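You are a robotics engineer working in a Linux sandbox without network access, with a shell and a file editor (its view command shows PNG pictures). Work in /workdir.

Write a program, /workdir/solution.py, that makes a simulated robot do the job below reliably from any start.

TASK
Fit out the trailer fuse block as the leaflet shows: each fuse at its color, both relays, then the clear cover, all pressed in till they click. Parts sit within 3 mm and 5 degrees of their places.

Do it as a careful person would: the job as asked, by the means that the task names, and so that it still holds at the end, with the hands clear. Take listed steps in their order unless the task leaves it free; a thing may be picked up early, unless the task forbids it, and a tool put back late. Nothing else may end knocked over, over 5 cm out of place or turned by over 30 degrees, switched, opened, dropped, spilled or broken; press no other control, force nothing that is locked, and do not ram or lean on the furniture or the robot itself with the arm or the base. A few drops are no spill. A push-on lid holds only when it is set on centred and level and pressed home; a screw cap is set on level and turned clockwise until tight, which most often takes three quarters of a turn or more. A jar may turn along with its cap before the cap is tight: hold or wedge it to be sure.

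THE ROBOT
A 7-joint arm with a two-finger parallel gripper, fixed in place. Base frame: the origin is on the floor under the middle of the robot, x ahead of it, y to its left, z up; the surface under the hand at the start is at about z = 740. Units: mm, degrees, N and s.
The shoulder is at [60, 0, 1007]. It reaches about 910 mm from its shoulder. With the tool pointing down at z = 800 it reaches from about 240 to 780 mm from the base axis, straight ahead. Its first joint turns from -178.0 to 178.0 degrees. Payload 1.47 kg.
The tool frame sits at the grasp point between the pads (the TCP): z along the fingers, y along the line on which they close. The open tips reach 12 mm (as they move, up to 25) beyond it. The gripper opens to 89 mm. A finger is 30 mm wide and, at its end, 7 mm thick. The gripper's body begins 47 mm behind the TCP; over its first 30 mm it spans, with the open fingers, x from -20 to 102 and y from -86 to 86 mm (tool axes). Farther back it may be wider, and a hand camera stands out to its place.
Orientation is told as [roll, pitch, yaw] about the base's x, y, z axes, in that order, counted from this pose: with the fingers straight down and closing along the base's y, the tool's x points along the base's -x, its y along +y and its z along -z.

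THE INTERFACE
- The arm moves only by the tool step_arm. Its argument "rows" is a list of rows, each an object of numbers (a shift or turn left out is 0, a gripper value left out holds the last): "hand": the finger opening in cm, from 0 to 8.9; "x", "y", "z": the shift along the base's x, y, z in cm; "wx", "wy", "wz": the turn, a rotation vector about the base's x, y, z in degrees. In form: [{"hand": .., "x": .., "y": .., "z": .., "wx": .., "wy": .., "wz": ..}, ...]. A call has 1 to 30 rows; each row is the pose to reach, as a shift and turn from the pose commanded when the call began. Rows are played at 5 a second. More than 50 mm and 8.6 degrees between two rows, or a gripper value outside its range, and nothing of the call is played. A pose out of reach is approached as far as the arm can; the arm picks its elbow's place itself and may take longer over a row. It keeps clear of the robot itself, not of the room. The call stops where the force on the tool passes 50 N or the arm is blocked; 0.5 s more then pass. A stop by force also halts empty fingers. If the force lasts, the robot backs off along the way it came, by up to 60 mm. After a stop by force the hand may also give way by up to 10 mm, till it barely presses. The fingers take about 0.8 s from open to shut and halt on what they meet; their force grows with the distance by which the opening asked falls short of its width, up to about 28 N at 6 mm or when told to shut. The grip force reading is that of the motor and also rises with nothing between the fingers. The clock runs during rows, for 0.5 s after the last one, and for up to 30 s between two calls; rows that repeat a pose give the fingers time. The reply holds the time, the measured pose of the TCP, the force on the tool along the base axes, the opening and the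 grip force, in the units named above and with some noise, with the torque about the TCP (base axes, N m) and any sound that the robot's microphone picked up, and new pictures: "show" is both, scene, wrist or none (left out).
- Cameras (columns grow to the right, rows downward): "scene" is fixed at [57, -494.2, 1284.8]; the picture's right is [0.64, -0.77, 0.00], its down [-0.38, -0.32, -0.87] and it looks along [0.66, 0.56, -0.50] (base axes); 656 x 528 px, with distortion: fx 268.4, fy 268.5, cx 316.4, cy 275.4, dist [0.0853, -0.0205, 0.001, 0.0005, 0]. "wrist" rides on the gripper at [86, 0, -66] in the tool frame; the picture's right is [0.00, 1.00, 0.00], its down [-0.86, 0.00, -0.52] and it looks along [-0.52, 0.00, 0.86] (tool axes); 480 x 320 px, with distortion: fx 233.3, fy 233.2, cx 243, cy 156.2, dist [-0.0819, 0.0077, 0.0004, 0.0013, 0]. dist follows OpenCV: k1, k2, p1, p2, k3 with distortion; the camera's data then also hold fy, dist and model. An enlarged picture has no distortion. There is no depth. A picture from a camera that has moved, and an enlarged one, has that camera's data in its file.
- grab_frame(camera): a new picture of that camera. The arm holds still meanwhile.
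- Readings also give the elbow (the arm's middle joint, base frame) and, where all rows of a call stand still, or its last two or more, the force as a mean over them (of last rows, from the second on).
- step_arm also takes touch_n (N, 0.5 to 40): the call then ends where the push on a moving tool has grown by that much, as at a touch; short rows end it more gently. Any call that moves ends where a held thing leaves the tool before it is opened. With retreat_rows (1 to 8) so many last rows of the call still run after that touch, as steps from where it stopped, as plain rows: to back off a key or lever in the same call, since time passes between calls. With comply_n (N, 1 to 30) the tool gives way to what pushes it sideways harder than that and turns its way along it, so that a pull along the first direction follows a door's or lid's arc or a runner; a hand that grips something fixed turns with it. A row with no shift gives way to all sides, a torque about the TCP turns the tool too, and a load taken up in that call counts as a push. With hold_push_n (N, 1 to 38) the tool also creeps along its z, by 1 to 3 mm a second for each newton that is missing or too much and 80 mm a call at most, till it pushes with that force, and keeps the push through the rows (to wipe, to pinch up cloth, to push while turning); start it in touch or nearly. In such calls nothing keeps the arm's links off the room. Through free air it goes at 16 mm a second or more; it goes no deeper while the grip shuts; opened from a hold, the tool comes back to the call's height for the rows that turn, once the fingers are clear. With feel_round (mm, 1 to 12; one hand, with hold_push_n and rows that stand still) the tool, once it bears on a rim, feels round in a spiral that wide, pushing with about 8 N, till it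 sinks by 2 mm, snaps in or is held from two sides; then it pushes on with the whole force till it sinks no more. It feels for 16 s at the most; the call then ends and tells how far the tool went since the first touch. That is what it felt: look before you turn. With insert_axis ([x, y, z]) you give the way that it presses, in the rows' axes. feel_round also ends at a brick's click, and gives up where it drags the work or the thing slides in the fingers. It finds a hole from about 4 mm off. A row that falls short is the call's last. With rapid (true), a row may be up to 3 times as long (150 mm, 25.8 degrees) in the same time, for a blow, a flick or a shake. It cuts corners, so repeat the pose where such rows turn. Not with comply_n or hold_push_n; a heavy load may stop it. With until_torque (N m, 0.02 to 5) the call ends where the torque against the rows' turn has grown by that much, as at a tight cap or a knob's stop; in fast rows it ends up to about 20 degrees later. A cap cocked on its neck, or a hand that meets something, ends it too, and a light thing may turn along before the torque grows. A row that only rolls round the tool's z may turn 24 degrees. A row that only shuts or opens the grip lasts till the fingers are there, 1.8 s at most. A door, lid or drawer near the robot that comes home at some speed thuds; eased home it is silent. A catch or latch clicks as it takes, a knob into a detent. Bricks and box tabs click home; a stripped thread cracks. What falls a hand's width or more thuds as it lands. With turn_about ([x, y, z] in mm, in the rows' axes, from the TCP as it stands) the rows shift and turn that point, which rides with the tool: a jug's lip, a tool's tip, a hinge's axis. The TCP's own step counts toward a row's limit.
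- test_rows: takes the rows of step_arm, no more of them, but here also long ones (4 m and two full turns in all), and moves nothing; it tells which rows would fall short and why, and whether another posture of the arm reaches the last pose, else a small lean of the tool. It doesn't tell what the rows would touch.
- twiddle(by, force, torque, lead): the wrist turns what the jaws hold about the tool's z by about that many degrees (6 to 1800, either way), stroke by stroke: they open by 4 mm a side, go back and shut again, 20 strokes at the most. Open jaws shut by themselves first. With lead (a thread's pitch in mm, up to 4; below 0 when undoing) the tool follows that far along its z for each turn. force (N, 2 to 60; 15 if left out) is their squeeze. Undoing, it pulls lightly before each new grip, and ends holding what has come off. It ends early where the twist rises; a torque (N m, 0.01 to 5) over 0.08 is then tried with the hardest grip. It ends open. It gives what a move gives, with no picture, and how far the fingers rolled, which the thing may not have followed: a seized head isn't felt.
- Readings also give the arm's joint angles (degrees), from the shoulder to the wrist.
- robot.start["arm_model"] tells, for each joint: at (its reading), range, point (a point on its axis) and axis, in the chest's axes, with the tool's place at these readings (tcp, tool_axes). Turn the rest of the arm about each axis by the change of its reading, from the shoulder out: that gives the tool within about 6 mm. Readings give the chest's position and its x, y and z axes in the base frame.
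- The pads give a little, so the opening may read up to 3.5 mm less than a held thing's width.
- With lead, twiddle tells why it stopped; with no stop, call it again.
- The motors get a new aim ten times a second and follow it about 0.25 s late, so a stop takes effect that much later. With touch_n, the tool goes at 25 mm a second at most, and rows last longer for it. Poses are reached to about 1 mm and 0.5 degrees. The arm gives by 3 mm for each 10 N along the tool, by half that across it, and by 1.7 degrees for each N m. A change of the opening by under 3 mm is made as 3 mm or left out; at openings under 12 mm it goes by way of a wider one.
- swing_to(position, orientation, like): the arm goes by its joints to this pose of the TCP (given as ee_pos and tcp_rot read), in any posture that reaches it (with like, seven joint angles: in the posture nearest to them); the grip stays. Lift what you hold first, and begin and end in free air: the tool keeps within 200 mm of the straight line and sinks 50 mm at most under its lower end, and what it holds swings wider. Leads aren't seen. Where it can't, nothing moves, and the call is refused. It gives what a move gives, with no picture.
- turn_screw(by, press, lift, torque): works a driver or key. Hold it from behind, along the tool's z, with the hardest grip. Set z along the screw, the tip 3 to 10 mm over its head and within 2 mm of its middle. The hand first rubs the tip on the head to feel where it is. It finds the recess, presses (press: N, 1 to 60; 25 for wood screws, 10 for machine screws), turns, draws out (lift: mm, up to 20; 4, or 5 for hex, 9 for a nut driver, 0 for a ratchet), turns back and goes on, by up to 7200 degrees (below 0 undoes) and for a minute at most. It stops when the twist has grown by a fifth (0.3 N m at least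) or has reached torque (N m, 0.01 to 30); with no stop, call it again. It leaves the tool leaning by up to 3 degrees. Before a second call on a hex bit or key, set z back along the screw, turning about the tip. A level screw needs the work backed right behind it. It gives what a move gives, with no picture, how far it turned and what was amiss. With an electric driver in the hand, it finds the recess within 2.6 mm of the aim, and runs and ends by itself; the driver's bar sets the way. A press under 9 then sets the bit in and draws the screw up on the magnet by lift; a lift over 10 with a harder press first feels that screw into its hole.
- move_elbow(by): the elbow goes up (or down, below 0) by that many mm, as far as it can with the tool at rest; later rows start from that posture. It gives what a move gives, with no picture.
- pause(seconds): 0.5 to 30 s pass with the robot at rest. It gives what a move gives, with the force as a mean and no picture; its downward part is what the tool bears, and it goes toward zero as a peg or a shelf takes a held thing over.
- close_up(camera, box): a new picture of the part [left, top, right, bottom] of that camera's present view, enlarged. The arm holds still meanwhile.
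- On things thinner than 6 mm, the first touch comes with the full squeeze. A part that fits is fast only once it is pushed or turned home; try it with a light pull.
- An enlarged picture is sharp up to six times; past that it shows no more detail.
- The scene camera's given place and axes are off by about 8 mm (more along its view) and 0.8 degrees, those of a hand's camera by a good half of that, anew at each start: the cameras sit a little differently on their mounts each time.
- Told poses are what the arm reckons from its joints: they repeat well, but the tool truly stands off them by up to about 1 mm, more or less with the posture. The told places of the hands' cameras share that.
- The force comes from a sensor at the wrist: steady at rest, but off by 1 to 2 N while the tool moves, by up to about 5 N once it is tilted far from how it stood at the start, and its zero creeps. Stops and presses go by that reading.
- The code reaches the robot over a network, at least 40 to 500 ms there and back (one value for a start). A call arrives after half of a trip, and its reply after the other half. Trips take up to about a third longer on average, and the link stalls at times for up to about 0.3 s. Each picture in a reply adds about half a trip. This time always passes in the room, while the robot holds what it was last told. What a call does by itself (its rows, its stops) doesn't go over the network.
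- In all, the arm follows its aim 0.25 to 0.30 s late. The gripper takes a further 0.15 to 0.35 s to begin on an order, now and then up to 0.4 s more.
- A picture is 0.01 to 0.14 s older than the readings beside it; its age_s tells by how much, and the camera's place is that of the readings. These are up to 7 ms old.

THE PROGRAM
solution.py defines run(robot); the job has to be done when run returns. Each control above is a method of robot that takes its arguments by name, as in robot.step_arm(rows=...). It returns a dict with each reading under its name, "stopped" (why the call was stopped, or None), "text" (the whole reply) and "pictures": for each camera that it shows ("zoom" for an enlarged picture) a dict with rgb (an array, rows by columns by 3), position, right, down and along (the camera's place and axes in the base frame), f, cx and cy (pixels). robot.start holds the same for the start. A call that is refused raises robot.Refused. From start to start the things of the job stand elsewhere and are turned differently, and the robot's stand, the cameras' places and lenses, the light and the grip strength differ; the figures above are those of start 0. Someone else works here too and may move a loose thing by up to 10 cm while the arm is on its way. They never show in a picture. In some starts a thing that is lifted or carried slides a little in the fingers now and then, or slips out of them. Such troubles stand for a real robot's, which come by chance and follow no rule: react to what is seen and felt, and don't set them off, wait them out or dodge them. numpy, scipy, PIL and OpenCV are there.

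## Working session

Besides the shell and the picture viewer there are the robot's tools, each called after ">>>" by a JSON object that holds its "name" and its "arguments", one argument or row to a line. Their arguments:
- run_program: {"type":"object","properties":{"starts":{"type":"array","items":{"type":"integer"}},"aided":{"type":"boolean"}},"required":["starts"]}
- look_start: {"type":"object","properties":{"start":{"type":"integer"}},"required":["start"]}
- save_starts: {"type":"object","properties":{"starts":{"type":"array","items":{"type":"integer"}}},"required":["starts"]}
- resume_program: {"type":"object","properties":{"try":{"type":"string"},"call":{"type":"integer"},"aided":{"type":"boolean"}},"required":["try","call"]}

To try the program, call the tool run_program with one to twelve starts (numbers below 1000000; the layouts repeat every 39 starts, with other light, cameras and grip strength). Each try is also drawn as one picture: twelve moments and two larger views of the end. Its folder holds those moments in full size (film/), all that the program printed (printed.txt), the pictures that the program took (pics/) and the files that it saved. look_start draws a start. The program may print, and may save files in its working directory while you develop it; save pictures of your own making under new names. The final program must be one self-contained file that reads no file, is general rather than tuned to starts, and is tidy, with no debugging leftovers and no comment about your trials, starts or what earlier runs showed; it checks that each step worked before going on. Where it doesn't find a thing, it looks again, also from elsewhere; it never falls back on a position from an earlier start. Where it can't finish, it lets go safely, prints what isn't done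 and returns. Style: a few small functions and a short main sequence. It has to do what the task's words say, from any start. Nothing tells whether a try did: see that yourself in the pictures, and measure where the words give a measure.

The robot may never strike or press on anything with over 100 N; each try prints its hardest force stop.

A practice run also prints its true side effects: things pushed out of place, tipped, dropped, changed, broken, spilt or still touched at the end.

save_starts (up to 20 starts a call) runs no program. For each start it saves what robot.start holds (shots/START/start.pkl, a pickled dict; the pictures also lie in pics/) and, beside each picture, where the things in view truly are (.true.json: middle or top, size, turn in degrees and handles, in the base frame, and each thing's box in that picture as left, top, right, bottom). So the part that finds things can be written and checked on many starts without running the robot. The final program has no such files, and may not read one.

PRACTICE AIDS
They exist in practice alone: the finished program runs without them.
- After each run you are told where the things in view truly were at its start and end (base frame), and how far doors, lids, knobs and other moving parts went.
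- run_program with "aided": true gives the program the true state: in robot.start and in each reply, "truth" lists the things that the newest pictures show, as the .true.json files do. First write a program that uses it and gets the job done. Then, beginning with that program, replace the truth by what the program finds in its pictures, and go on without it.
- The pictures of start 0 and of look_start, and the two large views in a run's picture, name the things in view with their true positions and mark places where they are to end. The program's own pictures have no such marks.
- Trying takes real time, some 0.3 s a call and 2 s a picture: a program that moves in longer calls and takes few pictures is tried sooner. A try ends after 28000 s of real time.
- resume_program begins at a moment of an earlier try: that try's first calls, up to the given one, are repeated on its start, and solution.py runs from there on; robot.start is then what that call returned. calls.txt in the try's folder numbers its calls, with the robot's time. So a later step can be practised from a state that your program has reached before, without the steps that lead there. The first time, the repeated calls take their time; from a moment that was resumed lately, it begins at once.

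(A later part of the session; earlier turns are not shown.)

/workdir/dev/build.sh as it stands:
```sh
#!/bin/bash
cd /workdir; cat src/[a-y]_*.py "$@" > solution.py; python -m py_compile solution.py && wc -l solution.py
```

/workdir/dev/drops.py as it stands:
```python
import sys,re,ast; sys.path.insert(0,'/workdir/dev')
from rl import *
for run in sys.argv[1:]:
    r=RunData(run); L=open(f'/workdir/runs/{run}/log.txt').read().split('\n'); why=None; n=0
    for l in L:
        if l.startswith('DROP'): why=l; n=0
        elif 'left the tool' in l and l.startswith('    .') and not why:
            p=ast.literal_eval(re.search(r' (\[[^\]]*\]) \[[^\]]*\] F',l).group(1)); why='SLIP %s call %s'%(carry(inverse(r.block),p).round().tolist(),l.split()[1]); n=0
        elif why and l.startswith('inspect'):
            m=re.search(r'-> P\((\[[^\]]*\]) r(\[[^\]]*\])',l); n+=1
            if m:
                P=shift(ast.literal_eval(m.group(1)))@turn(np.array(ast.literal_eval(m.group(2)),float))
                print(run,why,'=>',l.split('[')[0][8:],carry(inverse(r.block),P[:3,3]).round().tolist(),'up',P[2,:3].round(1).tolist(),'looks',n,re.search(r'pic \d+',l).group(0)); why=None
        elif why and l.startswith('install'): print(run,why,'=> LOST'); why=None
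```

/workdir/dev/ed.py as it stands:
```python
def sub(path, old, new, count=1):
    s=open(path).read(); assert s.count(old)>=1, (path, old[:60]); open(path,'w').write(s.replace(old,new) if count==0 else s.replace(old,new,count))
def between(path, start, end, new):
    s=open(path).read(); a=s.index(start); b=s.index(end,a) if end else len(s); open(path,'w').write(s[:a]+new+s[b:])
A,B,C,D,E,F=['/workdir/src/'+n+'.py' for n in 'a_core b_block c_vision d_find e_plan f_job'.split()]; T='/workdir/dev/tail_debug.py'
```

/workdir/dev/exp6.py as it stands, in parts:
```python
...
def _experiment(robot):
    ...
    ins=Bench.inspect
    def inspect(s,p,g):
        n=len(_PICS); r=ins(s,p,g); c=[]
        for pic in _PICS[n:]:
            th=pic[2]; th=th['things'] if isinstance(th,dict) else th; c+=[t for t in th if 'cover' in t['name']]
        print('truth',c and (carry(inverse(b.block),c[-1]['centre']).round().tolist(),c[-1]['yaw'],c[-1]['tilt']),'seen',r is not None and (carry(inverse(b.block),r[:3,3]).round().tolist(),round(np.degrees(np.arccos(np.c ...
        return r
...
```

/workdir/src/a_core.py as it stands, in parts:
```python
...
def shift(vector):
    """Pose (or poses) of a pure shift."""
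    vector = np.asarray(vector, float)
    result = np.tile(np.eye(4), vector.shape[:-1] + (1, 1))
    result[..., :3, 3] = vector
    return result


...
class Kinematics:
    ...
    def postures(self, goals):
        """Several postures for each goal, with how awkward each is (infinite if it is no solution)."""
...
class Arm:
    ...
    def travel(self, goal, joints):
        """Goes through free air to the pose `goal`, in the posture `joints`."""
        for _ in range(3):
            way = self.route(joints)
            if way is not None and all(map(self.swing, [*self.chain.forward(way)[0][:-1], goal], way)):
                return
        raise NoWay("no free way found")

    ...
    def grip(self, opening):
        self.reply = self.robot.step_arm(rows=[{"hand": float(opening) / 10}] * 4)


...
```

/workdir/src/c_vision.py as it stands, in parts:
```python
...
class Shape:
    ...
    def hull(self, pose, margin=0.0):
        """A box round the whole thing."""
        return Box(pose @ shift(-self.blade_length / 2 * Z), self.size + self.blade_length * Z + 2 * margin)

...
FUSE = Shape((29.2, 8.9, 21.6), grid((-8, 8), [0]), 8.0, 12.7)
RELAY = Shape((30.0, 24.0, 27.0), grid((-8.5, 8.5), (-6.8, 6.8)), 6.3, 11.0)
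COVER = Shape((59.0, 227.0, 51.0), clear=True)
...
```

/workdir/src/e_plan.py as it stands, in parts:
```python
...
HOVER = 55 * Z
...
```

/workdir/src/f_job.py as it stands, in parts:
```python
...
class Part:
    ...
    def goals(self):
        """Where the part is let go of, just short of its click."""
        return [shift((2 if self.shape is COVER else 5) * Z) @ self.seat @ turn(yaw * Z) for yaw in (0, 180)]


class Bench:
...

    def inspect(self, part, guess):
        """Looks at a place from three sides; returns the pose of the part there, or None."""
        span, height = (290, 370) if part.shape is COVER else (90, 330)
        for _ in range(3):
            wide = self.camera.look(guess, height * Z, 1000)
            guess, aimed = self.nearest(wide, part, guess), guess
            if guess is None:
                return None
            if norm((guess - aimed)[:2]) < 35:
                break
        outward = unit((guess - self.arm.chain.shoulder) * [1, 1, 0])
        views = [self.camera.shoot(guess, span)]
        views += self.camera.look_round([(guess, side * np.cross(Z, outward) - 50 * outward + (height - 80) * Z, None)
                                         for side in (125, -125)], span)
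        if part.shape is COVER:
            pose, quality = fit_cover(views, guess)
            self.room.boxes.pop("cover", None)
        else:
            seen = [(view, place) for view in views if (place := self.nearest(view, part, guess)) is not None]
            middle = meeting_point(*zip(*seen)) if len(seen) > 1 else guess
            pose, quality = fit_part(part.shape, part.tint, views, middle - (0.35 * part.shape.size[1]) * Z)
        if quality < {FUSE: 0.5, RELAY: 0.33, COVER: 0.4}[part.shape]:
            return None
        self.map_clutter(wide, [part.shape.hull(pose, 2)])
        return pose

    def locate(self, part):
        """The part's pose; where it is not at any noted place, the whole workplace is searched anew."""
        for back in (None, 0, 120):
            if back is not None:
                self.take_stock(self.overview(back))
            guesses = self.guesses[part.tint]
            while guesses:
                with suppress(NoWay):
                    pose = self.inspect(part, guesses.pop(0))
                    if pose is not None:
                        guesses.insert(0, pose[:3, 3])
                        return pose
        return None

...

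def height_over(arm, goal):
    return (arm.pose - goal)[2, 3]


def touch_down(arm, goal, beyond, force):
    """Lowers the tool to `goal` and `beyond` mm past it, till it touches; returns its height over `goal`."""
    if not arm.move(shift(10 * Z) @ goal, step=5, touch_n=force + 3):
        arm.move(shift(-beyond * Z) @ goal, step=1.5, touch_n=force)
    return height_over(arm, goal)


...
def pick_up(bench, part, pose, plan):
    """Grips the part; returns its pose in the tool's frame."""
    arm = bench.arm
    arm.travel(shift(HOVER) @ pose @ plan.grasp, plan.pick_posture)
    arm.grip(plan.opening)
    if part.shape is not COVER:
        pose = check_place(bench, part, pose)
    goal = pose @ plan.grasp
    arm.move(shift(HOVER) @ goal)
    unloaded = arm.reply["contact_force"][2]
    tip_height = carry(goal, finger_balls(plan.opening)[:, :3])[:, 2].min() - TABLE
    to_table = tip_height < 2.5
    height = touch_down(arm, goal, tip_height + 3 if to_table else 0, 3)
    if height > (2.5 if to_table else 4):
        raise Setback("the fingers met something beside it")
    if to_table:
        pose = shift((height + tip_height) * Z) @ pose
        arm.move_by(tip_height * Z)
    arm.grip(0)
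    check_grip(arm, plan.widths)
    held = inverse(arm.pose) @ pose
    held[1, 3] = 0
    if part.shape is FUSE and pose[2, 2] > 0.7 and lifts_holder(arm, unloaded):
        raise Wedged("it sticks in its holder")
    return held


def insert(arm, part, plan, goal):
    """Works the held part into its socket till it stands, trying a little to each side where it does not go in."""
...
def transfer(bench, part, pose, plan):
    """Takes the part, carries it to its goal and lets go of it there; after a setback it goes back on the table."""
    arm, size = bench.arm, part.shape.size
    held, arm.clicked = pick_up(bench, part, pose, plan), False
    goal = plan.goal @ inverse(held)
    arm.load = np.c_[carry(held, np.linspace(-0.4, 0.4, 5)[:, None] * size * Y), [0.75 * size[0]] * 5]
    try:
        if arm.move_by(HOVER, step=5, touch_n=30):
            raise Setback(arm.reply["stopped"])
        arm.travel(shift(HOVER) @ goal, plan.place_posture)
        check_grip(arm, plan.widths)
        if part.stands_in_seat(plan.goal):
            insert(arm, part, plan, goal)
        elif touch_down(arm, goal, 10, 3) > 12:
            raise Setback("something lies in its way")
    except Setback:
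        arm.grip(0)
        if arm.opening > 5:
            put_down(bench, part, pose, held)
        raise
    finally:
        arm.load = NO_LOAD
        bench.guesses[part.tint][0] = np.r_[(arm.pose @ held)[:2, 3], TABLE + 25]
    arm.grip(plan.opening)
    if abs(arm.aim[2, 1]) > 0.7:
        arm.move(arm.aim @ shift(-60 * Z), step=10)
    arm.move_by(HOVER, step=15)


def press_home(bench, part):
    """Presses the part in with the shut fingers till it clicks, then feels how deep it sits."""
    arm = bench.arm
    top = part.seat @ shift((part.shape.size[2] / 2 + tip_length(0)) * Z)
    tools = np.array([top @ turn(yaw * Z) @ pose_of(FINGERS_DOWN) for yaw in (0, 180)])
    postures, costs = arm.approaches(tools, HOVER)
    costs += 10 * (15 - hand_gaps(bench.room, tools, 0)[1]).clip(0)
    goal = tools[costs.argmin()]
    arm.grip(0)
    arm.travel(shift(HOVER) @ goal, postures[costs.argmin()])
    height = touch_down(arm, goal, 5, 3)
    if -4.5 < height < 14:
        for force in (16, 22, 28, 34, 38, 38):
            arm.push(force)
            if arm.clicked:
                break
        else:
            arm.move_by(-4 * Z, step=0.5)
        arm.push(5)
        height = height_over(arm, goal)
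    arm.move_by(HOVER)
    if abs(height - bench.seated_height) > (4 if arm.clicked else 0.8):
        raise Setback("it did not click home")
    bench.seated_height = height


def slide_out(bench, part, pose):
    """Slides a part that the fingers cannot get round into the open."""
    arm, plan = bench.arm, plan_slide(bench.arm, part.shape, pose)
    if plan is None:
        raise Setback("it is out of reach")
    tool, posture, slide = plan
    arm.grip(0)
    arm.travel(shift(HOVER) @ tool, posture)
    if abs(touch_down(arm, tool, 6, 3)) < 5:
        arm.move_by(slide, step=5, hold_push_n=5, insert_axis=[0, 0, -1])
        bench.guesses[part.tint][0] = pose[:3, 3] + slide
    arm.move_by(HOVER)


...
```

```bash
cd /workdir && sed -n '204,256p;410,418p' runs/044_start18/log.txt | cut -c1-260; grep -E "^(22[7-9]|24[2-9]|398|399|400) " runs/044_start18/calls.txt | head -3
```

```text
pick_up -> P([37.9, 0.0, 95.3] r[48, -48, -80]) [pic 40 call 206 cpu 0.4]
    . 207 step_ {'touch_n': 30} 1250.1 [343.2, -222.6, 831.5] [0.3, 61.9, 115.2] F [0.1, 0.1, -1.9] w 58.8 [25, 32, -23, 170, 55, -61, 27] 
    . 208 swing  1251.6 [415.5, -239.8, 886.9] [-39.1, 54.0, 73.2] F [0.1, 0.2, -2.1] w 58.8 [19, 19, -22, 159, 59, -55, 26] 
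    . 209 swing  1252.9 [463.9, -294.5, 948.7] [-50.0, 27.4, 56.8] F [0.1, 0.2, -1.7] w 58.8 [12, 4, -27, 147, 62, -35, 25] 
    . 210 swing  1254.4 [487.9, -324.0, 979.3] [-47.9, 5.8, 62.4] F [0.1, -0.2, -1.6] w 58.8 [0, -5, -28, 139, 66, -6, 18] 
    . 211 swing  1256.3 [496.5, -302.7, 1039.0] [-50.0, -17.3, 83.6] F [-0.2, 0.0, -1.5] w 58.4 [-22, -8, -24, 128, 62, 42, 16] 
    . 212 swing  1257.7 [474.7, -260.6, 1061.0] [-48.7, -30.2, 101.0] F [-0.2, 0.1, -1.1] w 58.4 [-24, -3, -30, 119, 57, 74, 17] 
    . 213 swing  1259.2 [444.6, -225.3, 1022.9] [-31.7, -53.0, 107.7] F [-0.1, -0.2, -0.8] w 58.4 [-48, 15, -8, 102, 47, 103, 26] 
    . 214 swing  1260.4 [429.6, -224.4, 968.7] [-1.2, -68.0, 91.0] F [-0.1, -0.3, -0.9] w 58.4 [-55, 33, 3, 87, 38, 116, 36] 
    . 215 step_ {'touch_n': 6} 1263.0 [430.5, -223.6, 929.5] [-1.2, -68.5, 91.1] F [-0.4, -0.3, -0.9] w 58.4 [-54, 36, 2, 89, 37, 113, 33] ['stopped in row 10: the force on the tool changed by as much as was asked; the commanded pose now lies on the r']
touch_down P([429.9, -223.6, 914.2] r[-85, 85, 57]) 10 3 -> 15.33 [pic 40 call 215 cpu 0.0]
    . 216 step_  1264.5 [430.5, -223.9, 929.7] [-1.3, -68.5, 91.1] F [-0.4, -0.3, -0.8] w 58.4 [-54, 36, 2, 89, 37, 113, 33] 
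    . 217 step_  1265.6 [430.5, -223.9, 929.7] [-1.3, -68.5, 91.1] F [-0.4, -0.4, -0.9] w 58.4 [-54, 36, 2, 89, 37, 113, 33] 
    . 218 swing  1267.3 [433.0, -210.9, 976.5] [20.0, -55.3, 69.4] F [-0.1, 0.0, -0.8] w 58.4 [-45, 26, -5, 91, 35, 111, 48] 
    . 219 swing  1268.5 [429.2, -188.7, 1012.7] [30.9, -35.4, 57.8] F [-0.7, 0.0, -0.5] w 58.4 [-33, 18, -12, 92, 27, 110, 68] 
    . 220 swing  1269.6 [426.8, -174.5, 1006.9] [36.7, -17.3, 55.1] F [-0.3, -0.4, -1.0] w 58.4 [-20, 18, -18, 90, 18, 111, 81] 
    . 221 swing  1270.9 [434.2, -159.3, 970.9] [39.3, 11.8, 58.4] F [-0.4, 0.0, -0.3] w 58.4 [-1, 25, -25, 88, 4, 110, 98] 
    . 222 swing  1272.0 [448.7, -145.3, 935.5] [35.8, 33.7, 62.6] F [-0.1, -0.5, -1.1] w 58.4 [12, 31, -30, 89, -7, 106, 110] 
    . 223 swing  1273.2 [466.2, -119.1, 879.9] [20.4, 55.0, 62.7] F [0.1, 0.2, -1.0] w 58.4 [29, 38, -34, 97, -17, 95, 126] 
    . 224 swing  1274.3 [469.2, -96.2, 832.3] [0.4, 61.7, 55.4] F [0.3, 0.3, -1.5] w 58.4 [40, 41, -36, 106, -23, 83, 139] 
    . 225 step_ {'touch_n': 6} 1277.0 [468.7, -96.3, 786.5] [0.5, 62.0, 55.5] F [0.2, 0.0, -1.4] w 58.4 [38, 47, -34, 105, -21, 79, 141] 
    . 226 step_ {'touch_n': 3} 1279.6 [468.8, -96.3, 776.7] [0.5, 62.1, 55.4] F [0.2, 0.1, -0.6] w 58.4 [37, 48, -33, 105, -20, 78, 141] ['stopped in row 10: the force on the tool changed by as much as was asked; the commanded pose now lies on the r']
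touch_down P([468.6, -96.0, 776.8] r[56, -107, 33]) 10 3 -> -0.10 [pic 40 call 226 cpu 0.0]
put_down cover P([386.3, -314.9, 765.5] r[-176, -39, 0]) P([37.9, 0.0, 95.3] r[48, -48, -80]) -> -0.10 [pic 40 call 226 cpu 0.6]
    . 227 step_  1281.4 [468.8, -96.4, 776.7] [0.4, 62.1, 55.4] F [0.3, 0.1, -0.9] w 68.8 [37, 48, -33, 105, -20, 78, 141] 
    . 228 step_  1284.1 [468.7, -96.1, 900.1] [0.5, 62.0, 55.5] F [0.3, 0.0, -0.9] w 68.8 [42, 33, -39, 106, -26, 90, 136] 
    . 229 swing  1285.6 [447.2, -103.7, 940.8] [15.8, 29.7, 74.5] F [0.0, 0.0, -0.4] w 68.8 [18, 6, -20, 116, -22, 83, 115] 
    . 230 swing  1287.0 [417.9, -115.1, 1047.5] [-0.1, 16.2, 83.0] F [0.0, 0.5, -0.3] w 68.8 [-6, -21, -2, 126, -17, 76, 94] 
    . 231 step_  1288.0 [417.9, -116.3, 1047.7] [0.0, 16.2, 82.9] F [0.0, 0.1, -0.4] w 68.8 [-6, -21, -2, 126, -17, 76, 94] 
    . 234 swing  1290.1 [422.1, -49.9, 958.6] [-1.0, 41.3, 78.2] F [0.2, 0.2, -0.9] w 68.8 [10, -8, 4, 132, -37, 79, 131] 
    . 235 step_  1291.2 [422.2, -50.2, 959.0] [-1.0, 41.2, 78.1] F [0.2, 0.1, -0.8] w 68.8 [10, -8, 4, 132, -37, 78, 131] 
    . 237 swing  1293.8 [333.2, -126.1, 927.4] [22.1, -1.9, 110.3] F [-0.1, 0.0, -0.2] w 68.8 [-19, -15, 3, 138, -11, 76, 57] 
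    . 238 swing  1296.1 [292.9, -170.7, 929.8] [-16.5, -11.6, 144.1] F [-0.3, 0.1, 0.0] w 68.8 [-51, -22, 4, 144, 16, 73, -17] 
    . 239 swing  1298.4 [255.5, -254.9, 965.0] [-19.1, 33.9, 167.5] F [0.0, 0.3, -0.6] w 68.8 [-76, -29, -1, 150, 40, 70, -89] 
    . 240 step_  1299.5 [255.7, -254.7, 964.9] [-19.2, 33.8, 167.5] F [0.0, 0.2, -0.6] w 68.8 [-76, -29, -1, 150, 40, 70, -89] 
fit_cover -> (P([403.0, -190.1, 765.5] r[172, -54, 0]), 0.56) [pic 44 call 241 cpu 3.7]
inspect cover [410.2, -179.8, 765.0] -> P([403.0, -190.1, 765.5] r[172, -54, 0]) [pic 44 call 241 cpu 4.1]
plan_transfer -> None [pic 44 call 241 cpu 0.0]
plan_transfer -> T(grasp [0.0, 0.4, -6.5] z[0.0, 0.03, -1.0] w59 o71 goal P([580.1, -239.4, 792.0] r[0, 0, -180]) q[-21, -2, -1, 143, -3, 38, -109] q[-24, 25, 0, 101, -2, 53, -113]) [pic 44 call 241 cpu 2.3]
plan_transfer -> T(grasp [-0.0, -79.8, 5.4] z[-0.0, 0.88, 0.47] w59 o71 goal P([430.0, -149.4, 843.3] r[-50, 0, 0]) q[39, 40, -36, 108, -24, 81, 140] q[-55, 32, 4, 88, 38, 116, 37]) [pic 44 call 241 cpu 0.2]
plan_lay_out cover P([403.0, -190.1, 765.5] r[172, -54, 0]) -> T(grasp [-0.0, -79.8, 5.4] z[-0.0, 0.88, 0.47] w59 o71 goal P([430.0, -149.4, 843.3] r[-50, 0, 0]) q[39, 40, -36, 108, -24, 81, 140] q[-55, 32, 4, 88, 38, 116, 37]) [pic 44 call 241 cpu 2.5]
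    . 242 swing  1307.9 [304.0, -207.7, 913.5] [-30.3, -7.7, 145.3] F [-0.3, 0.1, -0.3] w 68.8 [-46, -12, -11, 140, 24, 72, -31] 
    . 243 swing  1309.9 [334.1, -172.9, 856.4] [9.8, -29.0, 110.3] F [-0.2, 0.0, -0.1] w 68.8 [-19, 6, -18, 129, 8, 75, 25] 
    . 244 swing  1311.8 [376.9, -152.7, 821.6] [40.4, 11.0, 86.7] F [-0.5, -0.4, 2.6] w 69.6 [10, 23, -27, 118, -8, 78, 83] 
    . 245 swing  1313.8 [459.6, -110.2, 831.0] [-1.5, 62.7, 52.6] F [-5.9, -3.3, 10.7] w 69.2 [39, 40, -37, 108, -24, 82, 140] 
    . 246 step_  1316.2 [461.5, -105.9, 830.1] [-2.0, 62.6, 52.7] F [-0.6, 1.5, 1.2] w 69.2 [40, 40, -36, 108, -24, 82, 140] 
    . 247 step_  1317.3 [461.5, -105.9, 830.1] [-2.0, 62.6, 52.7] F [-0.6, 1.4, 1.2] w 69.2 [40, 40, -36, 108, -24, 82, 140] 
    . 248 step_ {'touch_n': 6} 1318.4 [461.4, -106.4, 829.9] [-0.7, 62.5, 53.8] F [-0.7, 1.0, 1.4] w 69.2 [39, 40, -36, 108, -24, 82, 140] ['stopped in row 2: the force on the tool changed by as much as was asked; the commanded pose now lies on the ro']
touch_down P([461.6, -106.7, 771.8] r[56, -107, 34]) 0 3 -> 58.06 [pic 44 call 248 cpu 0.0]
pick_up !! the fingers met something beside it
    . 249 step_  1320.2 [459.9, -108.5, 830.4] [-0.4, 62.2, 54.2] F [-4.1, -0.9, 4.6] w 79.2 [39, 40, -36, 109, -24, 81, 140] 
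    . 250 step_  1322.1 [461.6, -106.5, 899.3] [0.3, 61.9, 55.3] F [0.4, 0.1, -0.9] w 79.2 [42, 32, -39, 108, -27, 88, 136] 
    . 251 swing  1323.6 [440.3, -113.5, 940.3] [15.2, 29.9, 73.2] F [0.0, 0.3, -0.4] w 79.2 [19, 5, -23, 117, -22, 82, 115] 
touch_down P([451.8, -6.1, 776.8] r[-96, -85, -57]) 0 3 -> 0.56 [pic 68 call 396 cpu 0.0]
    . 397 step_  1565.6 [451.5, -6.1, 777.5] [-0.4, 61.9, -97.3] F [-1.2, 0.5, 2.9] w 58.4 [-32, 28, 3, 129, 58, 71, -157] 
pick_up -> P([37.4, 0.0, 95.6] r[-48, -48, 80]) [pic 68 call 397 cpu 0.0]
    . 398 step_ {'touch_n': 30} 1568.7 [451.4, -5.8, 832.0] [-0.3, 61.8, -97.3] F [-0.4, -0.2, -1.0] w 58.4 [-32, 19, 3, 132, 57, 75, -151] 
    . 399 swing  1570.6 [445.7, -0.4, 875.0] [-33.7, 61.5, -129.0] F [0.1, -0.5, -0.3] w 28.0 [-32, 17, 2, 128, 54, 85, -133] ['stopped: the held thing left the tool; the commanded pose is now the measured one']
    . 400 step_  1572.0 [444.9, -0.1, 874.2] [-34.2, 61.5, -129.5] F [-0.3, -0.2, -0.3] w 0.0 [-32, 17, 2, 128, 54, 85, -133] 
    . 401 step_  1573.3 [445.1, 0.1, 899.9] [-34.1, 61.5, -129.4] F [-0.3, -0.2, -0.4] w 0.0 [-32, 14, 2, 128, 53, 87, -130] 
    . 402 swing  1574.7 [442.5, 21.5, 955.7] [-17.5, 37.8, -105.5] F [-0.5, 0.0, -0.1] w 0.0 [-24, -2, 7, 126, 36, 81, -112] 
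    . 403 swing  1575.9 [452.2, 37.9, 1047.5] [0.2, 16.2, -95.5] F [-0.2, 0.0, -0.2] w 0.0 [-7, -18, 3, 123, 18, 75, -94] 
227 373.9 s step_arm
228 375.8 s step_arm
229 378.2 s step_arm
```

```bash
cd /workdir && python - <<'E'
import sys; sys.path.insert(0,'dev')
from ed import *
sub(F,'''def height_over(arm, goal):''','''def hover_over(arm, tool, posture, part_box):
    """Travels to a place above the pose `tool`, keeping clear of the part that is to be handled."""
    arm.room.boxes["part"] = part_box
    try:
        arm.travel(shift(HOVER) @ tool, posture)
    finally:
        del arm.room.boxes["part"]


def height_over(arm, goal):''')
sub(F,'''    arm.travel(shift(HOVER) @ pose @ plan.grasp, plan.pick_posture)
''','''    hover_over(arm, pose @ plan.grasp, plan.pick_posture, part.shape.hull(pose))
''')
sub(F,'''    arm.travel(shift(HOVER) @ goal, postures[costs.argmin()])
    height = touch_down''','''    hover_over(arm, goal, postures[costs.argmin()], part.shape.hull(part.goals()[0]))
    height = touch_down''')
sub(F,'''    arm.grip(0)
    arm.travel(shift(HOVER) @ tool, posture)
''','''    arm.grip(0)
    hover_over(arm, tool, posture, part.shape.hull(pose))
''')
sub(F,'''    arm.travel(shift(HOVER) @ tool, posture)
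    for _ in range(3):''','''    hover_over(arm, tool, posture, part.shape.hull(pose))
    for _ in range(3):''')
sub(F,'elif touch_down(arm, goal, 10, 3) > 12:','elif touch_down(arm, goal, 10, 3) > (40 if part.shape is COVER else 12):')
E
grep -n "arm.travel" src/f_job.py; dev/build.sh dev/tail_debug.py; cp -r src /workdir/dev/src_bak_044
```

```text
197:        arm.travel(shift(HOVER) @ tool, posture)
294:                arm.travel(shift(HOVER) @ tools[costs.argmin()], postures[costs.argmin()])
308:        arm.travel(shift(HOVER) @ goal, plan.place_posture)
1504 solution.py
```

>>> {"name": "run_program", "arguments": {
  "starts": [1,2,4,9],
  "aided": true
}}

```text
start 1: the program ran to its end; ended at 1087 s after 654 calls; force stops 1, the hardest at 50 N; side effects: none; picture: runs/045_start1/film.png
truly, at the start (base frame, mm): red fuse middle [602.0, 180.0, 744.0], turned 12.0 degrees; yellow fuse middle [703.0, 27.0, 744.0], turned -166.0 degrees; green fuse middle [705.0, -49.0, 744.0], turned 40.0 degrees; orange fuse middle [456.0, -117.0, 744.0], turned 122.0 degrees; blue fuse middle [591.0, -86.0, 749.0], turned 143.0 degrees; relay middle [371.0, -381.0, 752.0], turned -63.0 degrees; relay middle [433.0, -426.0, 752.0], turned -101.0 degrees; fuse block cover middle [664.0, -518.0, 765.0], turned -90.0 degrees; relay holder middle [555.0, -480.0, 750.0], turned -90.0 degrees
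truly, at the end (base frame, mm): red fuse middle [580.0, -220.0, 785.0], turned -90.0 degrees; yellow fuse middle [580.0, -196.0, 786.0], turned -90.0 degrees; green fuse middle [580.0, -148.0, 785.0], turned -90.0 degrees; orange fuse middle [580.0, -244.0, 785.0], turned -90.0 degrees; blue fuse middle [580.0, -172.0, 786.0], turned -90.0 degrees; relay middle [580.0, -325.0, 789.0], turned 90.0 degrees; relay middle [580.0, -282.0, 789.0], turned -90.0 degrees; fuse block cover middle [580.0, -240.0, 790.0], turned -90.0 degrees; relay holder middle [555.0, -480.0, 750.0], turned -90.0 degrees; purple fuse middle [589.0, 70.0, 765.0], turned -91.0 degrees; fuse holder middle [589.0, 52.0, 750.0], turned -91.0 degrees; leaflet middle [891.0, -113.0, 873.0], turned -89.0 degrees
green fuse: stopped in row 12: the held thing left the tool; the commanded pose is now the measured one
The fuse block is fitted out.

start 2: the program ran to its end; ended at 1019 s after 638 calls; force stops 0; side effects: none; picture: runs/045_start2/film.png
truly, at the start (base frame, mm): red fuse middle [516.0, 122.0, 744.0], turned 171.0 degrees; yellow fuse middle [360.0, 137.0, 744.0], turned -125.0 degrees; green fuse middle [659.0, 102.0, 744.0], turned -101.0 degrees; orange fuse middle [434.0, 72.0, 744.0], turned 90.0 degrees; blue fuse middle [517.0, 21.0, 744.0], turned 94.0 degrees; relay middle [544.0, -310.0, 752.0], turned 166.0 degrees; relay middle [514.0, -407.0, 752.0], turned 86.0 degrees; fuse block cover middle [651.0, -360.0, 765.0], turned -101.0 degrees; relay holder middle [454.0, -393.0, 750.0], turned -90.0 degrees; leaflet middle [836.0, -173.0, 873.0], turned -87.0 degrees
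truly, at the end (base frame, mm): red fuse middle [530.0, -120.0, 786.0], turned -90.0 degrees; yellow fuse middle [530.0, -96.0, 786.0], turned -90.0 degrees; green fuse middle [530.0, -48.0, 785.0], turned -90.0 degrees; orange fuse middle [531.0, -144.0, 786.0], turned -90.0 degrees; blue fuse middle [531.0, -72.0, 786.0], turned -90.0 degrees; relay middle [530.0, -182.0, 789.0], turned -90.0 degrees; relay middle [530.0, -225.0, 789.0], turned -90.0 degrees; fuse block cover middle [530.0, -140.0, 790.0], turned -90.0 degrees; relay holder middle [454.0, -393.0, 750.0], turned -90.0 degrees; leaflet middle [836.0, -173.0, 873.0], turned -87.0 degrees; fuse holder middle [643.0, 174.0, 750.0], turned -126.0 degrees; purple fuse middle [653.0, 188.0, 765.0], turned -126.0 degrees
blue fuse: the fingers stand 0 mm apart
The fuse block is fitted out.

start 4: the program ran to its end; ended at 1248 s after 648 calls; force stops 1, the hardest at 50 N; side effects: none; picture: runs/045_start4/film.png
truly, at the start (base frame, mm): red fuse middle [629.0, 199.0, 744.0], turned -3.0 degrees; yellow fuse middle [345.0, 61.0, 744.0], turned 91.0 degrees; green fuse middle [351.0, -85.0, 744.0], turned -11.0 degrees; orange fuse middle [379.0, -5.0, 744.0], turned -157.0 degrees; blue fuse middle [644.0, -80.0, 744.0], turned -155.0 degrees; relay middle [367.0, -344.0, 752.0], turned 96.0 degrees; relay middle [505.0, -506.0, 768.0], turned -90.0 degrees; fuse block cover middle [617.0, -580.0, 765.0], turned -102.0 degrees; purple fuse middle [540.0, 68.0, 765.0], turned -90.0 degrees; fuse holder middle [540.0, 50.0, 750.0], turned -90.0 degrees
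truly, at the end (base frame, mm): red fuse middle [530.0, -220.0, 785.0], turned -90.0 degrees; yellow fuse middle [530.0, -196.0, 785.0], turned -90.0 degrees; green fuse middle [530.0, -148.0, 786.0], turned -90.0 degrees; orange fuse middle [531.0, -244.0, 786.0], turned -90.0 degrees; blue fuse middle [530.0, -172.0, 785.0], turned 90.0 degrees; relay middle [530.0, -325.0, 789.0], turned 90.0 degrees; relay middle [530.0, -282.0, 789.0], turned -90.0 degrees; fuse block cover middle [530.0, -240.0, 790.0], turned -90.0 degrees; purple fuse middle [540.0, 68.0, 765.0], turned -90.0 degrees; fuse holder middle [540.0, 50.0, 750.0], turned -90.0 degrees; relay holder middle [505.0, -479.0, 750.0], turned -90.0 degrees; leaflet middle [846.0, -297.0, 873.0], turned -109.0 degrees
blue fuse: the held thing left the tool; the commanded pose is now the measured one
blue fuse: the fingers stand 0 mm apart
The fuse block is fitted out.

start 9: the program ran to its end; ended at 999 s after 603 calls; force stops 2, the hardest at 50 N; side effects: none; picture: runs/045_start9/film.png
truly, at the start (base frame, mm): red fuse middle [541.0, 435.0, 744.0], turned -137.0 degrees; yellow fuse middle [607.0, 273.0, 744.0], turned -19.0 degrees; green fuse middle [467.0, 279.0, 744.0], turned -9.0 degrees; orange fuse middle [665.0, 205.0, 744.0], turned 72.0 degrees; blue fuse middle [661.0, 131.0, 744.0], turned 155.0 degrees; relay middle [678.0, -243.0, 752.0], turned -129.0 degrees; relay middle [552.0, -412.0, 752.0], turned -134.0 degrees; fuse block cover middle [739.0, -394.0, 765.0], turned -129.0 degrees; purple fuse middle [525.0, 254.0, 765.0], turned -118.0 degrees; fuse holder middle [517.0, 238.0, 750.0], turned -118.0 degrees
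truly, at the end (base frame, mm): red fuse middle [580.0, -20.0, 785.0], turned -90.0 degrees; yellow fuse middle [580.0, 4.0, 786.0], turned -90.0 degrees; green fuse middle [580.0, 52.0, 786.0], turned -90.0 degrees; orange fuse middle [580.0, -44.0, 786.0], turned -90.0 degrees; blue fuse middle [580.0, 28.0, 786.0], turned -90.0 degrees; relay middle [580.0, -82.0, 789.0], turned -90.0 degrees; relay middle [580.0, -125.0, 789.0], turned -90.0 degrees; fuse block cover middle [580.0, -40.0, 790.0], turned 90.0 degrees; relay holder middle [555.0, -280.0, 750.0], turned -90.0 degrees; purple fuse middle [525.0, 254.0, 765.0], turned -118.0 degrees; fuse holder middle [517.0, 238.0, 750.0], turned -118.0 degrees; leaflet middle [902.0, -20.0, 873.0], turned -106.0 degrees
The fuse block is fitted out.
```

```bash
cd /workdir; python dev/drops.py runs/045_start2 runs/045_start4 2>&1 | tail; for s in 2 4; do grep -n "!!" -B12 runs/045_start$s/log.txt | cut -c1-210 | head -30; done; grep END runs/045*/log.txt
```

```text
Traceback (most recent call last):
  File "/workdir/dev/drops.py", line 4, in <module>
    r=RunData(run); L=open(f'/workdir/runs/{run}/log.txt').read().split('\n'); why=None; n=0
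  File "/workdir/dev/rl.py", line 4, in __init__
    s.d=d=pickle.load(open(f'/workdir/runs/{run}/data.pkl','rb'))
                      ~~~~^^^^^^^^^^^^^^^^^^^^^^^^^^^^^^^^^^^^^^
FileNotFoundError: [Errno 2] No such file or directory: '/workdir/runs/runs/045_start2/data.pkl'
232-    . 209 swing  303.6 [270.4, -282.3, 867.2] [-25.1, 26.4, 79.1] F [0.3, 0.0, -0.1] w 40.7 [-22, -20, -10, 169, 80, -16, -22] 
233-    . 210 swing  304.6 [287.8, -275.3, 857.6] [-18.1, 31.8, 80.7] F [0.1, 0.0, 0.1] w 40.7 [-10, -9, -11, 164, 85, -27, -18] 
234-    . 211 swing  305.8 [321.6, -258.5, 828.0] [-5.5, 43.6, 85.4] F [-0.2, -0.1, 0.2] w 40.7 [10, 16, -17, 153, 94, -39, -11] 
235-    . 212 swing  307.0 [357.7, -241.6, 820.6] [-0.2, 61.8, 89.8] F [0.2, -0.1, -0.3] w 40.7 [28, 40, -24, 142, 101, -47, -4] 
236-    . 213 step_  308.4 [357.6, -241.6, 820.7] [-0.1, 61.7, 89.9] F [0.1, -0.2, -0.2] w 40.7 [27, 40, -23, 142, 101, -47, -4] 
237-check_place blue fuse P([357.8, -262.5, 744.5] r[0, -127, -127]) -> P([358.9, -260.0, 744.5] r[0, 127, 127]) [pic 37 call 214 cpu 0.1]
238-    . 215 step_  309.7 [359.1, -238.4, 820.7] [0.1, 62.0, 89.8] F [0.5, -0.1, -0.6] w 40.7 [27, 40, -23, 141, 103, -48, -5] 
239-    . 216 step_ {'touch_n': 6} 312.3 [359.0, -239.4, 775.8] [0.1, 61.9, 89.8] F [0.3, -0.2, 0.3] w 40.7 [27, 49, -21, 139, 100, -45, 4] 
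240-    . 217 step_ {'touch_n': 3} 315.0 [358.6, -239.4, 764.0] [0.2, 61.9, 89.9] F [0.0, 0.0, 0.6] w 40.7 [27, 52, -21, 138, 100, -45, 5] ['stopped in row 11: the force on the tool changed by as much as was as
241-touch_down P([359.0, -239.2, 765.9] r[89, -90, 54]) 4.23 3 -> -1.87 [pic 37 call 217 cpu 0.0]
242-    . 218 step_  315.9 [358.7, -239.3, 764.8] [0.1, 61.9, 89.8] F [0.1, 0.0, 0.1] w 40.7 [27, 52, -21, 138, 100, -45, 5] 
243-    . 219 step_  317.9 [358.7, -239.3, 764.8] [0.1, 61.9, 89.8] F [0.1, 0.0, 0.1] w 0.0 [27, 52, -21, 138, 100, -45, 5] 
244:pick_up !! the fingers stand 0 mm apart
221-    . 205 swing  373.6 [314.5, -241.4, 885.6] [6.6, 2.6, 102.8] F [-0.2, -0.2, -0.2] w 40.7 [-23, -15, -16, 146, -14, 52, 48] 
222-    . 206 swing  375.6 [333.9, -232.5, 870.0] [13.5, 24.4, 88.2] F [-0.6, -0.2, -0.4] w 40.7 [-16, -10, -10, 147, -38, 53, 95] 
223-    . 207 swing  377.4 [358.2, -228.2, 846.7] [9.5, 47.4, 85.0] F [0.1, 0.2, 0.2] w 40.7 [-12, 0, -2, 147, -62, 58, 131] 
224-    . 208 swing  379.0 [399.6, -217.2, 819.8] [0.3, 65.9, 90.0] F [-0.2, 0.0, 0.2] w 40.7 [2, 14, -6, 146, -84, 65, 158] 
225-    . 209 step_  380.7 [399.8, -217.3, 819.9] [0.4, 65.9, 90.0] F [-0.1, -0.1, 0.2] w 40.7 [2, 14, -6, 146, -84, 65, 157] 
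226-check_place blue fuse P([399.9, -237.6, 744.5] r[0, 127, 127]) -> P([400.1, -236.6, 744.5] r[0, 127, 127]) [pic 39 call 210 cpu 0.1]
227-    . 211 step_  382.5 [400.0, -216.2, 820.1] [0.4, 65.9, 90.4] F [0.1, 0.2, 0.2] w 40.7 [2, 14, -6, 146, -84, 65, 158] 
228-    . 212 step_ {'touch_n': 6} 385.4 [400.0, -215.7, 774.7] [0.4, 65.9, 90.4] F [0.3, -0.3, 0.3] w 40.7 [2, 23, -6, 143, -86, 64, 164] 
229-    . 213 step_ {'touch_n': 3} 388.4 [399.9, -215.8, 762.7] [0.3, 65.9, 90.4] F [0.2, 0.0, 0.5] w 40.7 [2, 26, -6, 142, -87, 63, 166] ['stopped in row 10: the force on the tool changed by as much as was ask
230-touch_down P([400.1, -216.0, 764.7] r[87, -87, 56]) 4.17 3 -> -2.05 [pic 39 call 213 cpu 0.0]
231-    . 214 step_  389.6 [399.9, -215.8, 763.7] [0.4, 65.9, 90.5] F [-0.2, 0.0, 0.1] w 40.7 [2, 25, -6, 142, -87, 63, 166] 
232-    . 215 step_  391.9 [400.0, -215.8, 763.7] [0.4, 65.9, 90.4] F [0.0, -0.2, 0.0] w 0.0 [2, 25, -6, 142, -87, 63, 166] 
233:pick_up !! the fingers stand 0 mm apart
runs/045_start1/log.txt:END red fu:[0, 20, 45],t0 yellow:[0, 44, 46],t1 green:[0, 92, 45],t0 orange:[0, -4, 45],t0 blue f:[0, 68, 46],t0 relay:[0, -85, 49],t1 relay:[0, -42, 49],t1 fuse b:[0, 0, 50],t0
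runs/045_start2/log.txt:END red fu:[1, 20, 46],t1 yellow:[1, 44, 46],t0 green:[1, 92, 45],t0 orange:[2, -4, 46],t0 blue f:[2, 68, 46],t0 relay:[1, -42, 49],t0 relay:[1, -85, 49],t0 fuse b:[1, 0, 50],t0
runs/045_start4/log.txt:END red fu:[1, 20, 45],t0 yellow:[1, 44, 45],t0 green:[1, 92, 46],t0 orange:[2, -4, 46],t0 blue f:[1, 68, 45],t0 relay:[1, -85, 49],t1 relay:[1, -42, 49],t1 fuse b:[1, 0, 50],t0
runs/045_start9/log.txt:END red fu:[1, 20, 45],t0 yellow:[1, 44, 46],t0 green:[1, 92, 46],t0 orange:[1, -4, 46],t0 blue f:[1, 68, 46],t1 relay:[1, -42, 49],t0 relay:[1, -85, 49],t0 fuse b:[1, 0, 50],t0
```

View /workdir/runs/045_start9/film.png

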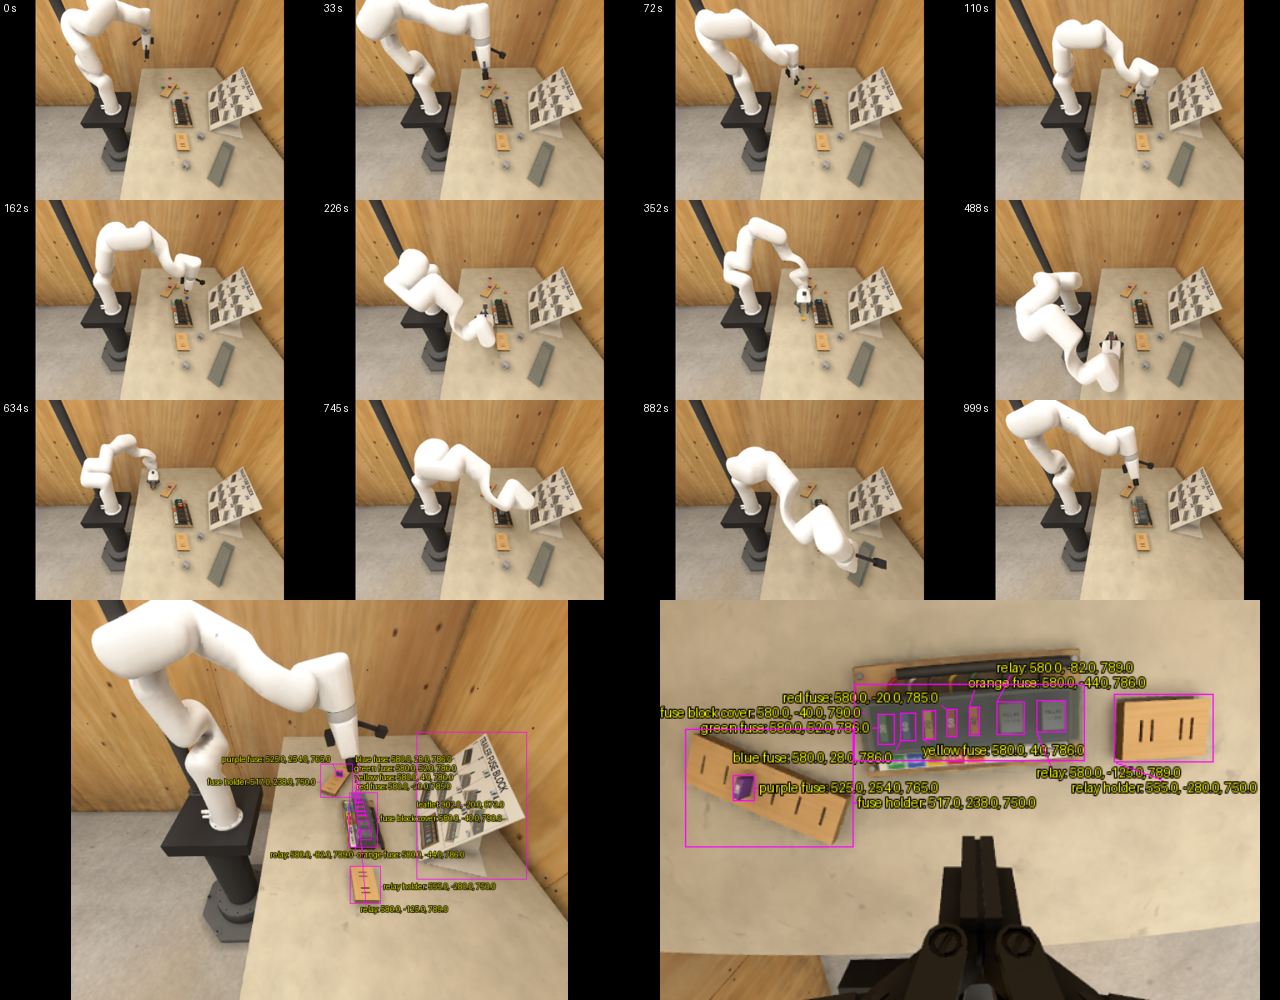

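```bash
cd /workdir && for s in 2 4; do grep -v "^    \." runs/045_start$s/log.txt | grep -A5 "!!" | cut -c1-170; done; python dev/drops.py 045_start1 045_start2 045_start4 2>&1 | tail; for s in 1 2 4 9; do grep -c REFUSED runs/045_start$s/log.txt; grep "^fit_part\|^fit_cover" runs/045_start$s/log.txt | sed 's/.*), \([0-9.-]*\)).*/\1/' | tr '\n' ' '; echo; done
```

```text
pick_up !! the fingers stand 0 mm apart
fit_part -> (P([349.7, -314.6, 744.5] r[2, 126, 126]), 0.60) [pic 42 call 238 cpu 1.8]
inspect blue fuse [357.8, -262.5, 744.5] -> P([349.7, -314.6, 744.5] r[2, 126, 126]) [pic 42 call 238 cpu 2.5]
plan_transfer -> T(grasp [0.0, 9.7, -0.9] z[0.0, -0.47, -0.88] w29 o41 goal P([529.2, -72.0, 797.0] r[0, 0, 180]) q[37, 49, -41, 140, 103, -32, -6] q[-16, 16, -7, 114, 31
check_place blue fuse P([349.7, -314.6, 744.5] r[2, 126, 126]) -> P([350.7, -315.2, 744.5] r[2, 127, 127]) [pic 43 call 248 cpu 0.1]
touch_down P([351.3, -294.1, 765.9] r[88, -90, 53]) 4.23 3 -> -2.07 [pic 43 call 251 cpu 0.0]
pick_up !! the fingers stand 0 mm apart
fit_part -> (P([425.2, -303.5, 744.5] r[2, -127, -127]), 0.73) [pic 44 call 233 cpu 1.9]
inspect blue fuse [399.9, -237.6, 744.5] -> P([425.2, -303.5, 744.5] r[2, -127, -127]) [pic 44 call 233 cpu 2.5]
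plan_transfer -> T(grasp [-0.0, 9.7, -1.3] z[-0.0, -0.47, -0.88] w29 o41 goal P([529.2, -171.7, 797.0] r[0, 0, 180]) q[-9, 15, -8, 140, -93, 55, 152] q[-27, 24, -6, 102, 
check_place blue fuse P([425.2, -303.5, 744.5] r[2, -127, -127]) -> P([425.5, -302.2, 744.5] r[2, -126, -126]) [pic 45 call 241 cpu 0.2]
touch_down P([424.9, -281.4, 765.9] r[91, -88, 55]) 4.23 3 -> -2.37 [pic 45 call 244 cpu 0.0]
045_start1 SLIP [-129.0, 349.0, 80.0] call 108 => green fuse  [-132.0, 302.0, 4.0] up [-0.0, 1.0, 0.0] looks 1 pic 27
045_start4 SLIP [23.0, 131.0, 128.0] call 152 => blue fuse  [0.0, 165.0, 8.0] up [0.0, 0.8, -0.6] looks 1 pic 33
0
0.81 0.80 0.78 0.78 0.80 0.80 0.76 0.78 0.79 0.83 0.80 0.59 0.55 0.56 
0
0.60 0.64 0.58 0.70 0.55 0.60 0.60 0.70 0.64 0.66 0.54 0.61 0.45 0.57 
0
0.70 0.68 0.69 0.80 0.66 0.73 0.73 0.67 0.72 0.70 0.66 0.72 0.48 0.48 
0
0.78 0.74 0.69 0.77 0.70 0.78 0.65 0.79 0.73 0.52 0.50 0.52 0.59 
```

```bash
cd /workdir && python - <<'E'
import sys; sys.path.insert(0,'dev')
from ed import *
sub(F,'def inspect(self, part, guess):','def inspect(self, part, guess, strictness):')
sub(F,'if quality < {FUSE: 0.5, RELAY: 0.33, COVER: 0.4}[part.shape]:','if quality < strictness * {FUSE: 0.5, RELAY: 0.33, COVER: 0.4}[part.shape]:')
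sub(F,'for back in (None, 0, 120):','for back, strictness in ((None, 1), (0, 1), (120, 0.8)):')
sub(F,'pose = self.inspect(part, guesses.pop(0))','pose = self.inspect(part, guesses.pop(0), strictness)')
sub('/workdir/dev/exp6.py','def inspect(s,p,g):\n        n=len(_PICS); r=ins(s,p,g)','def inspect(s,p,g,k):\n        n=len(_PICS); r=ins(s,p,g,k)')
E
dev/build.sh dev/tail_debug.py
```

```text
1504 solution.py
```

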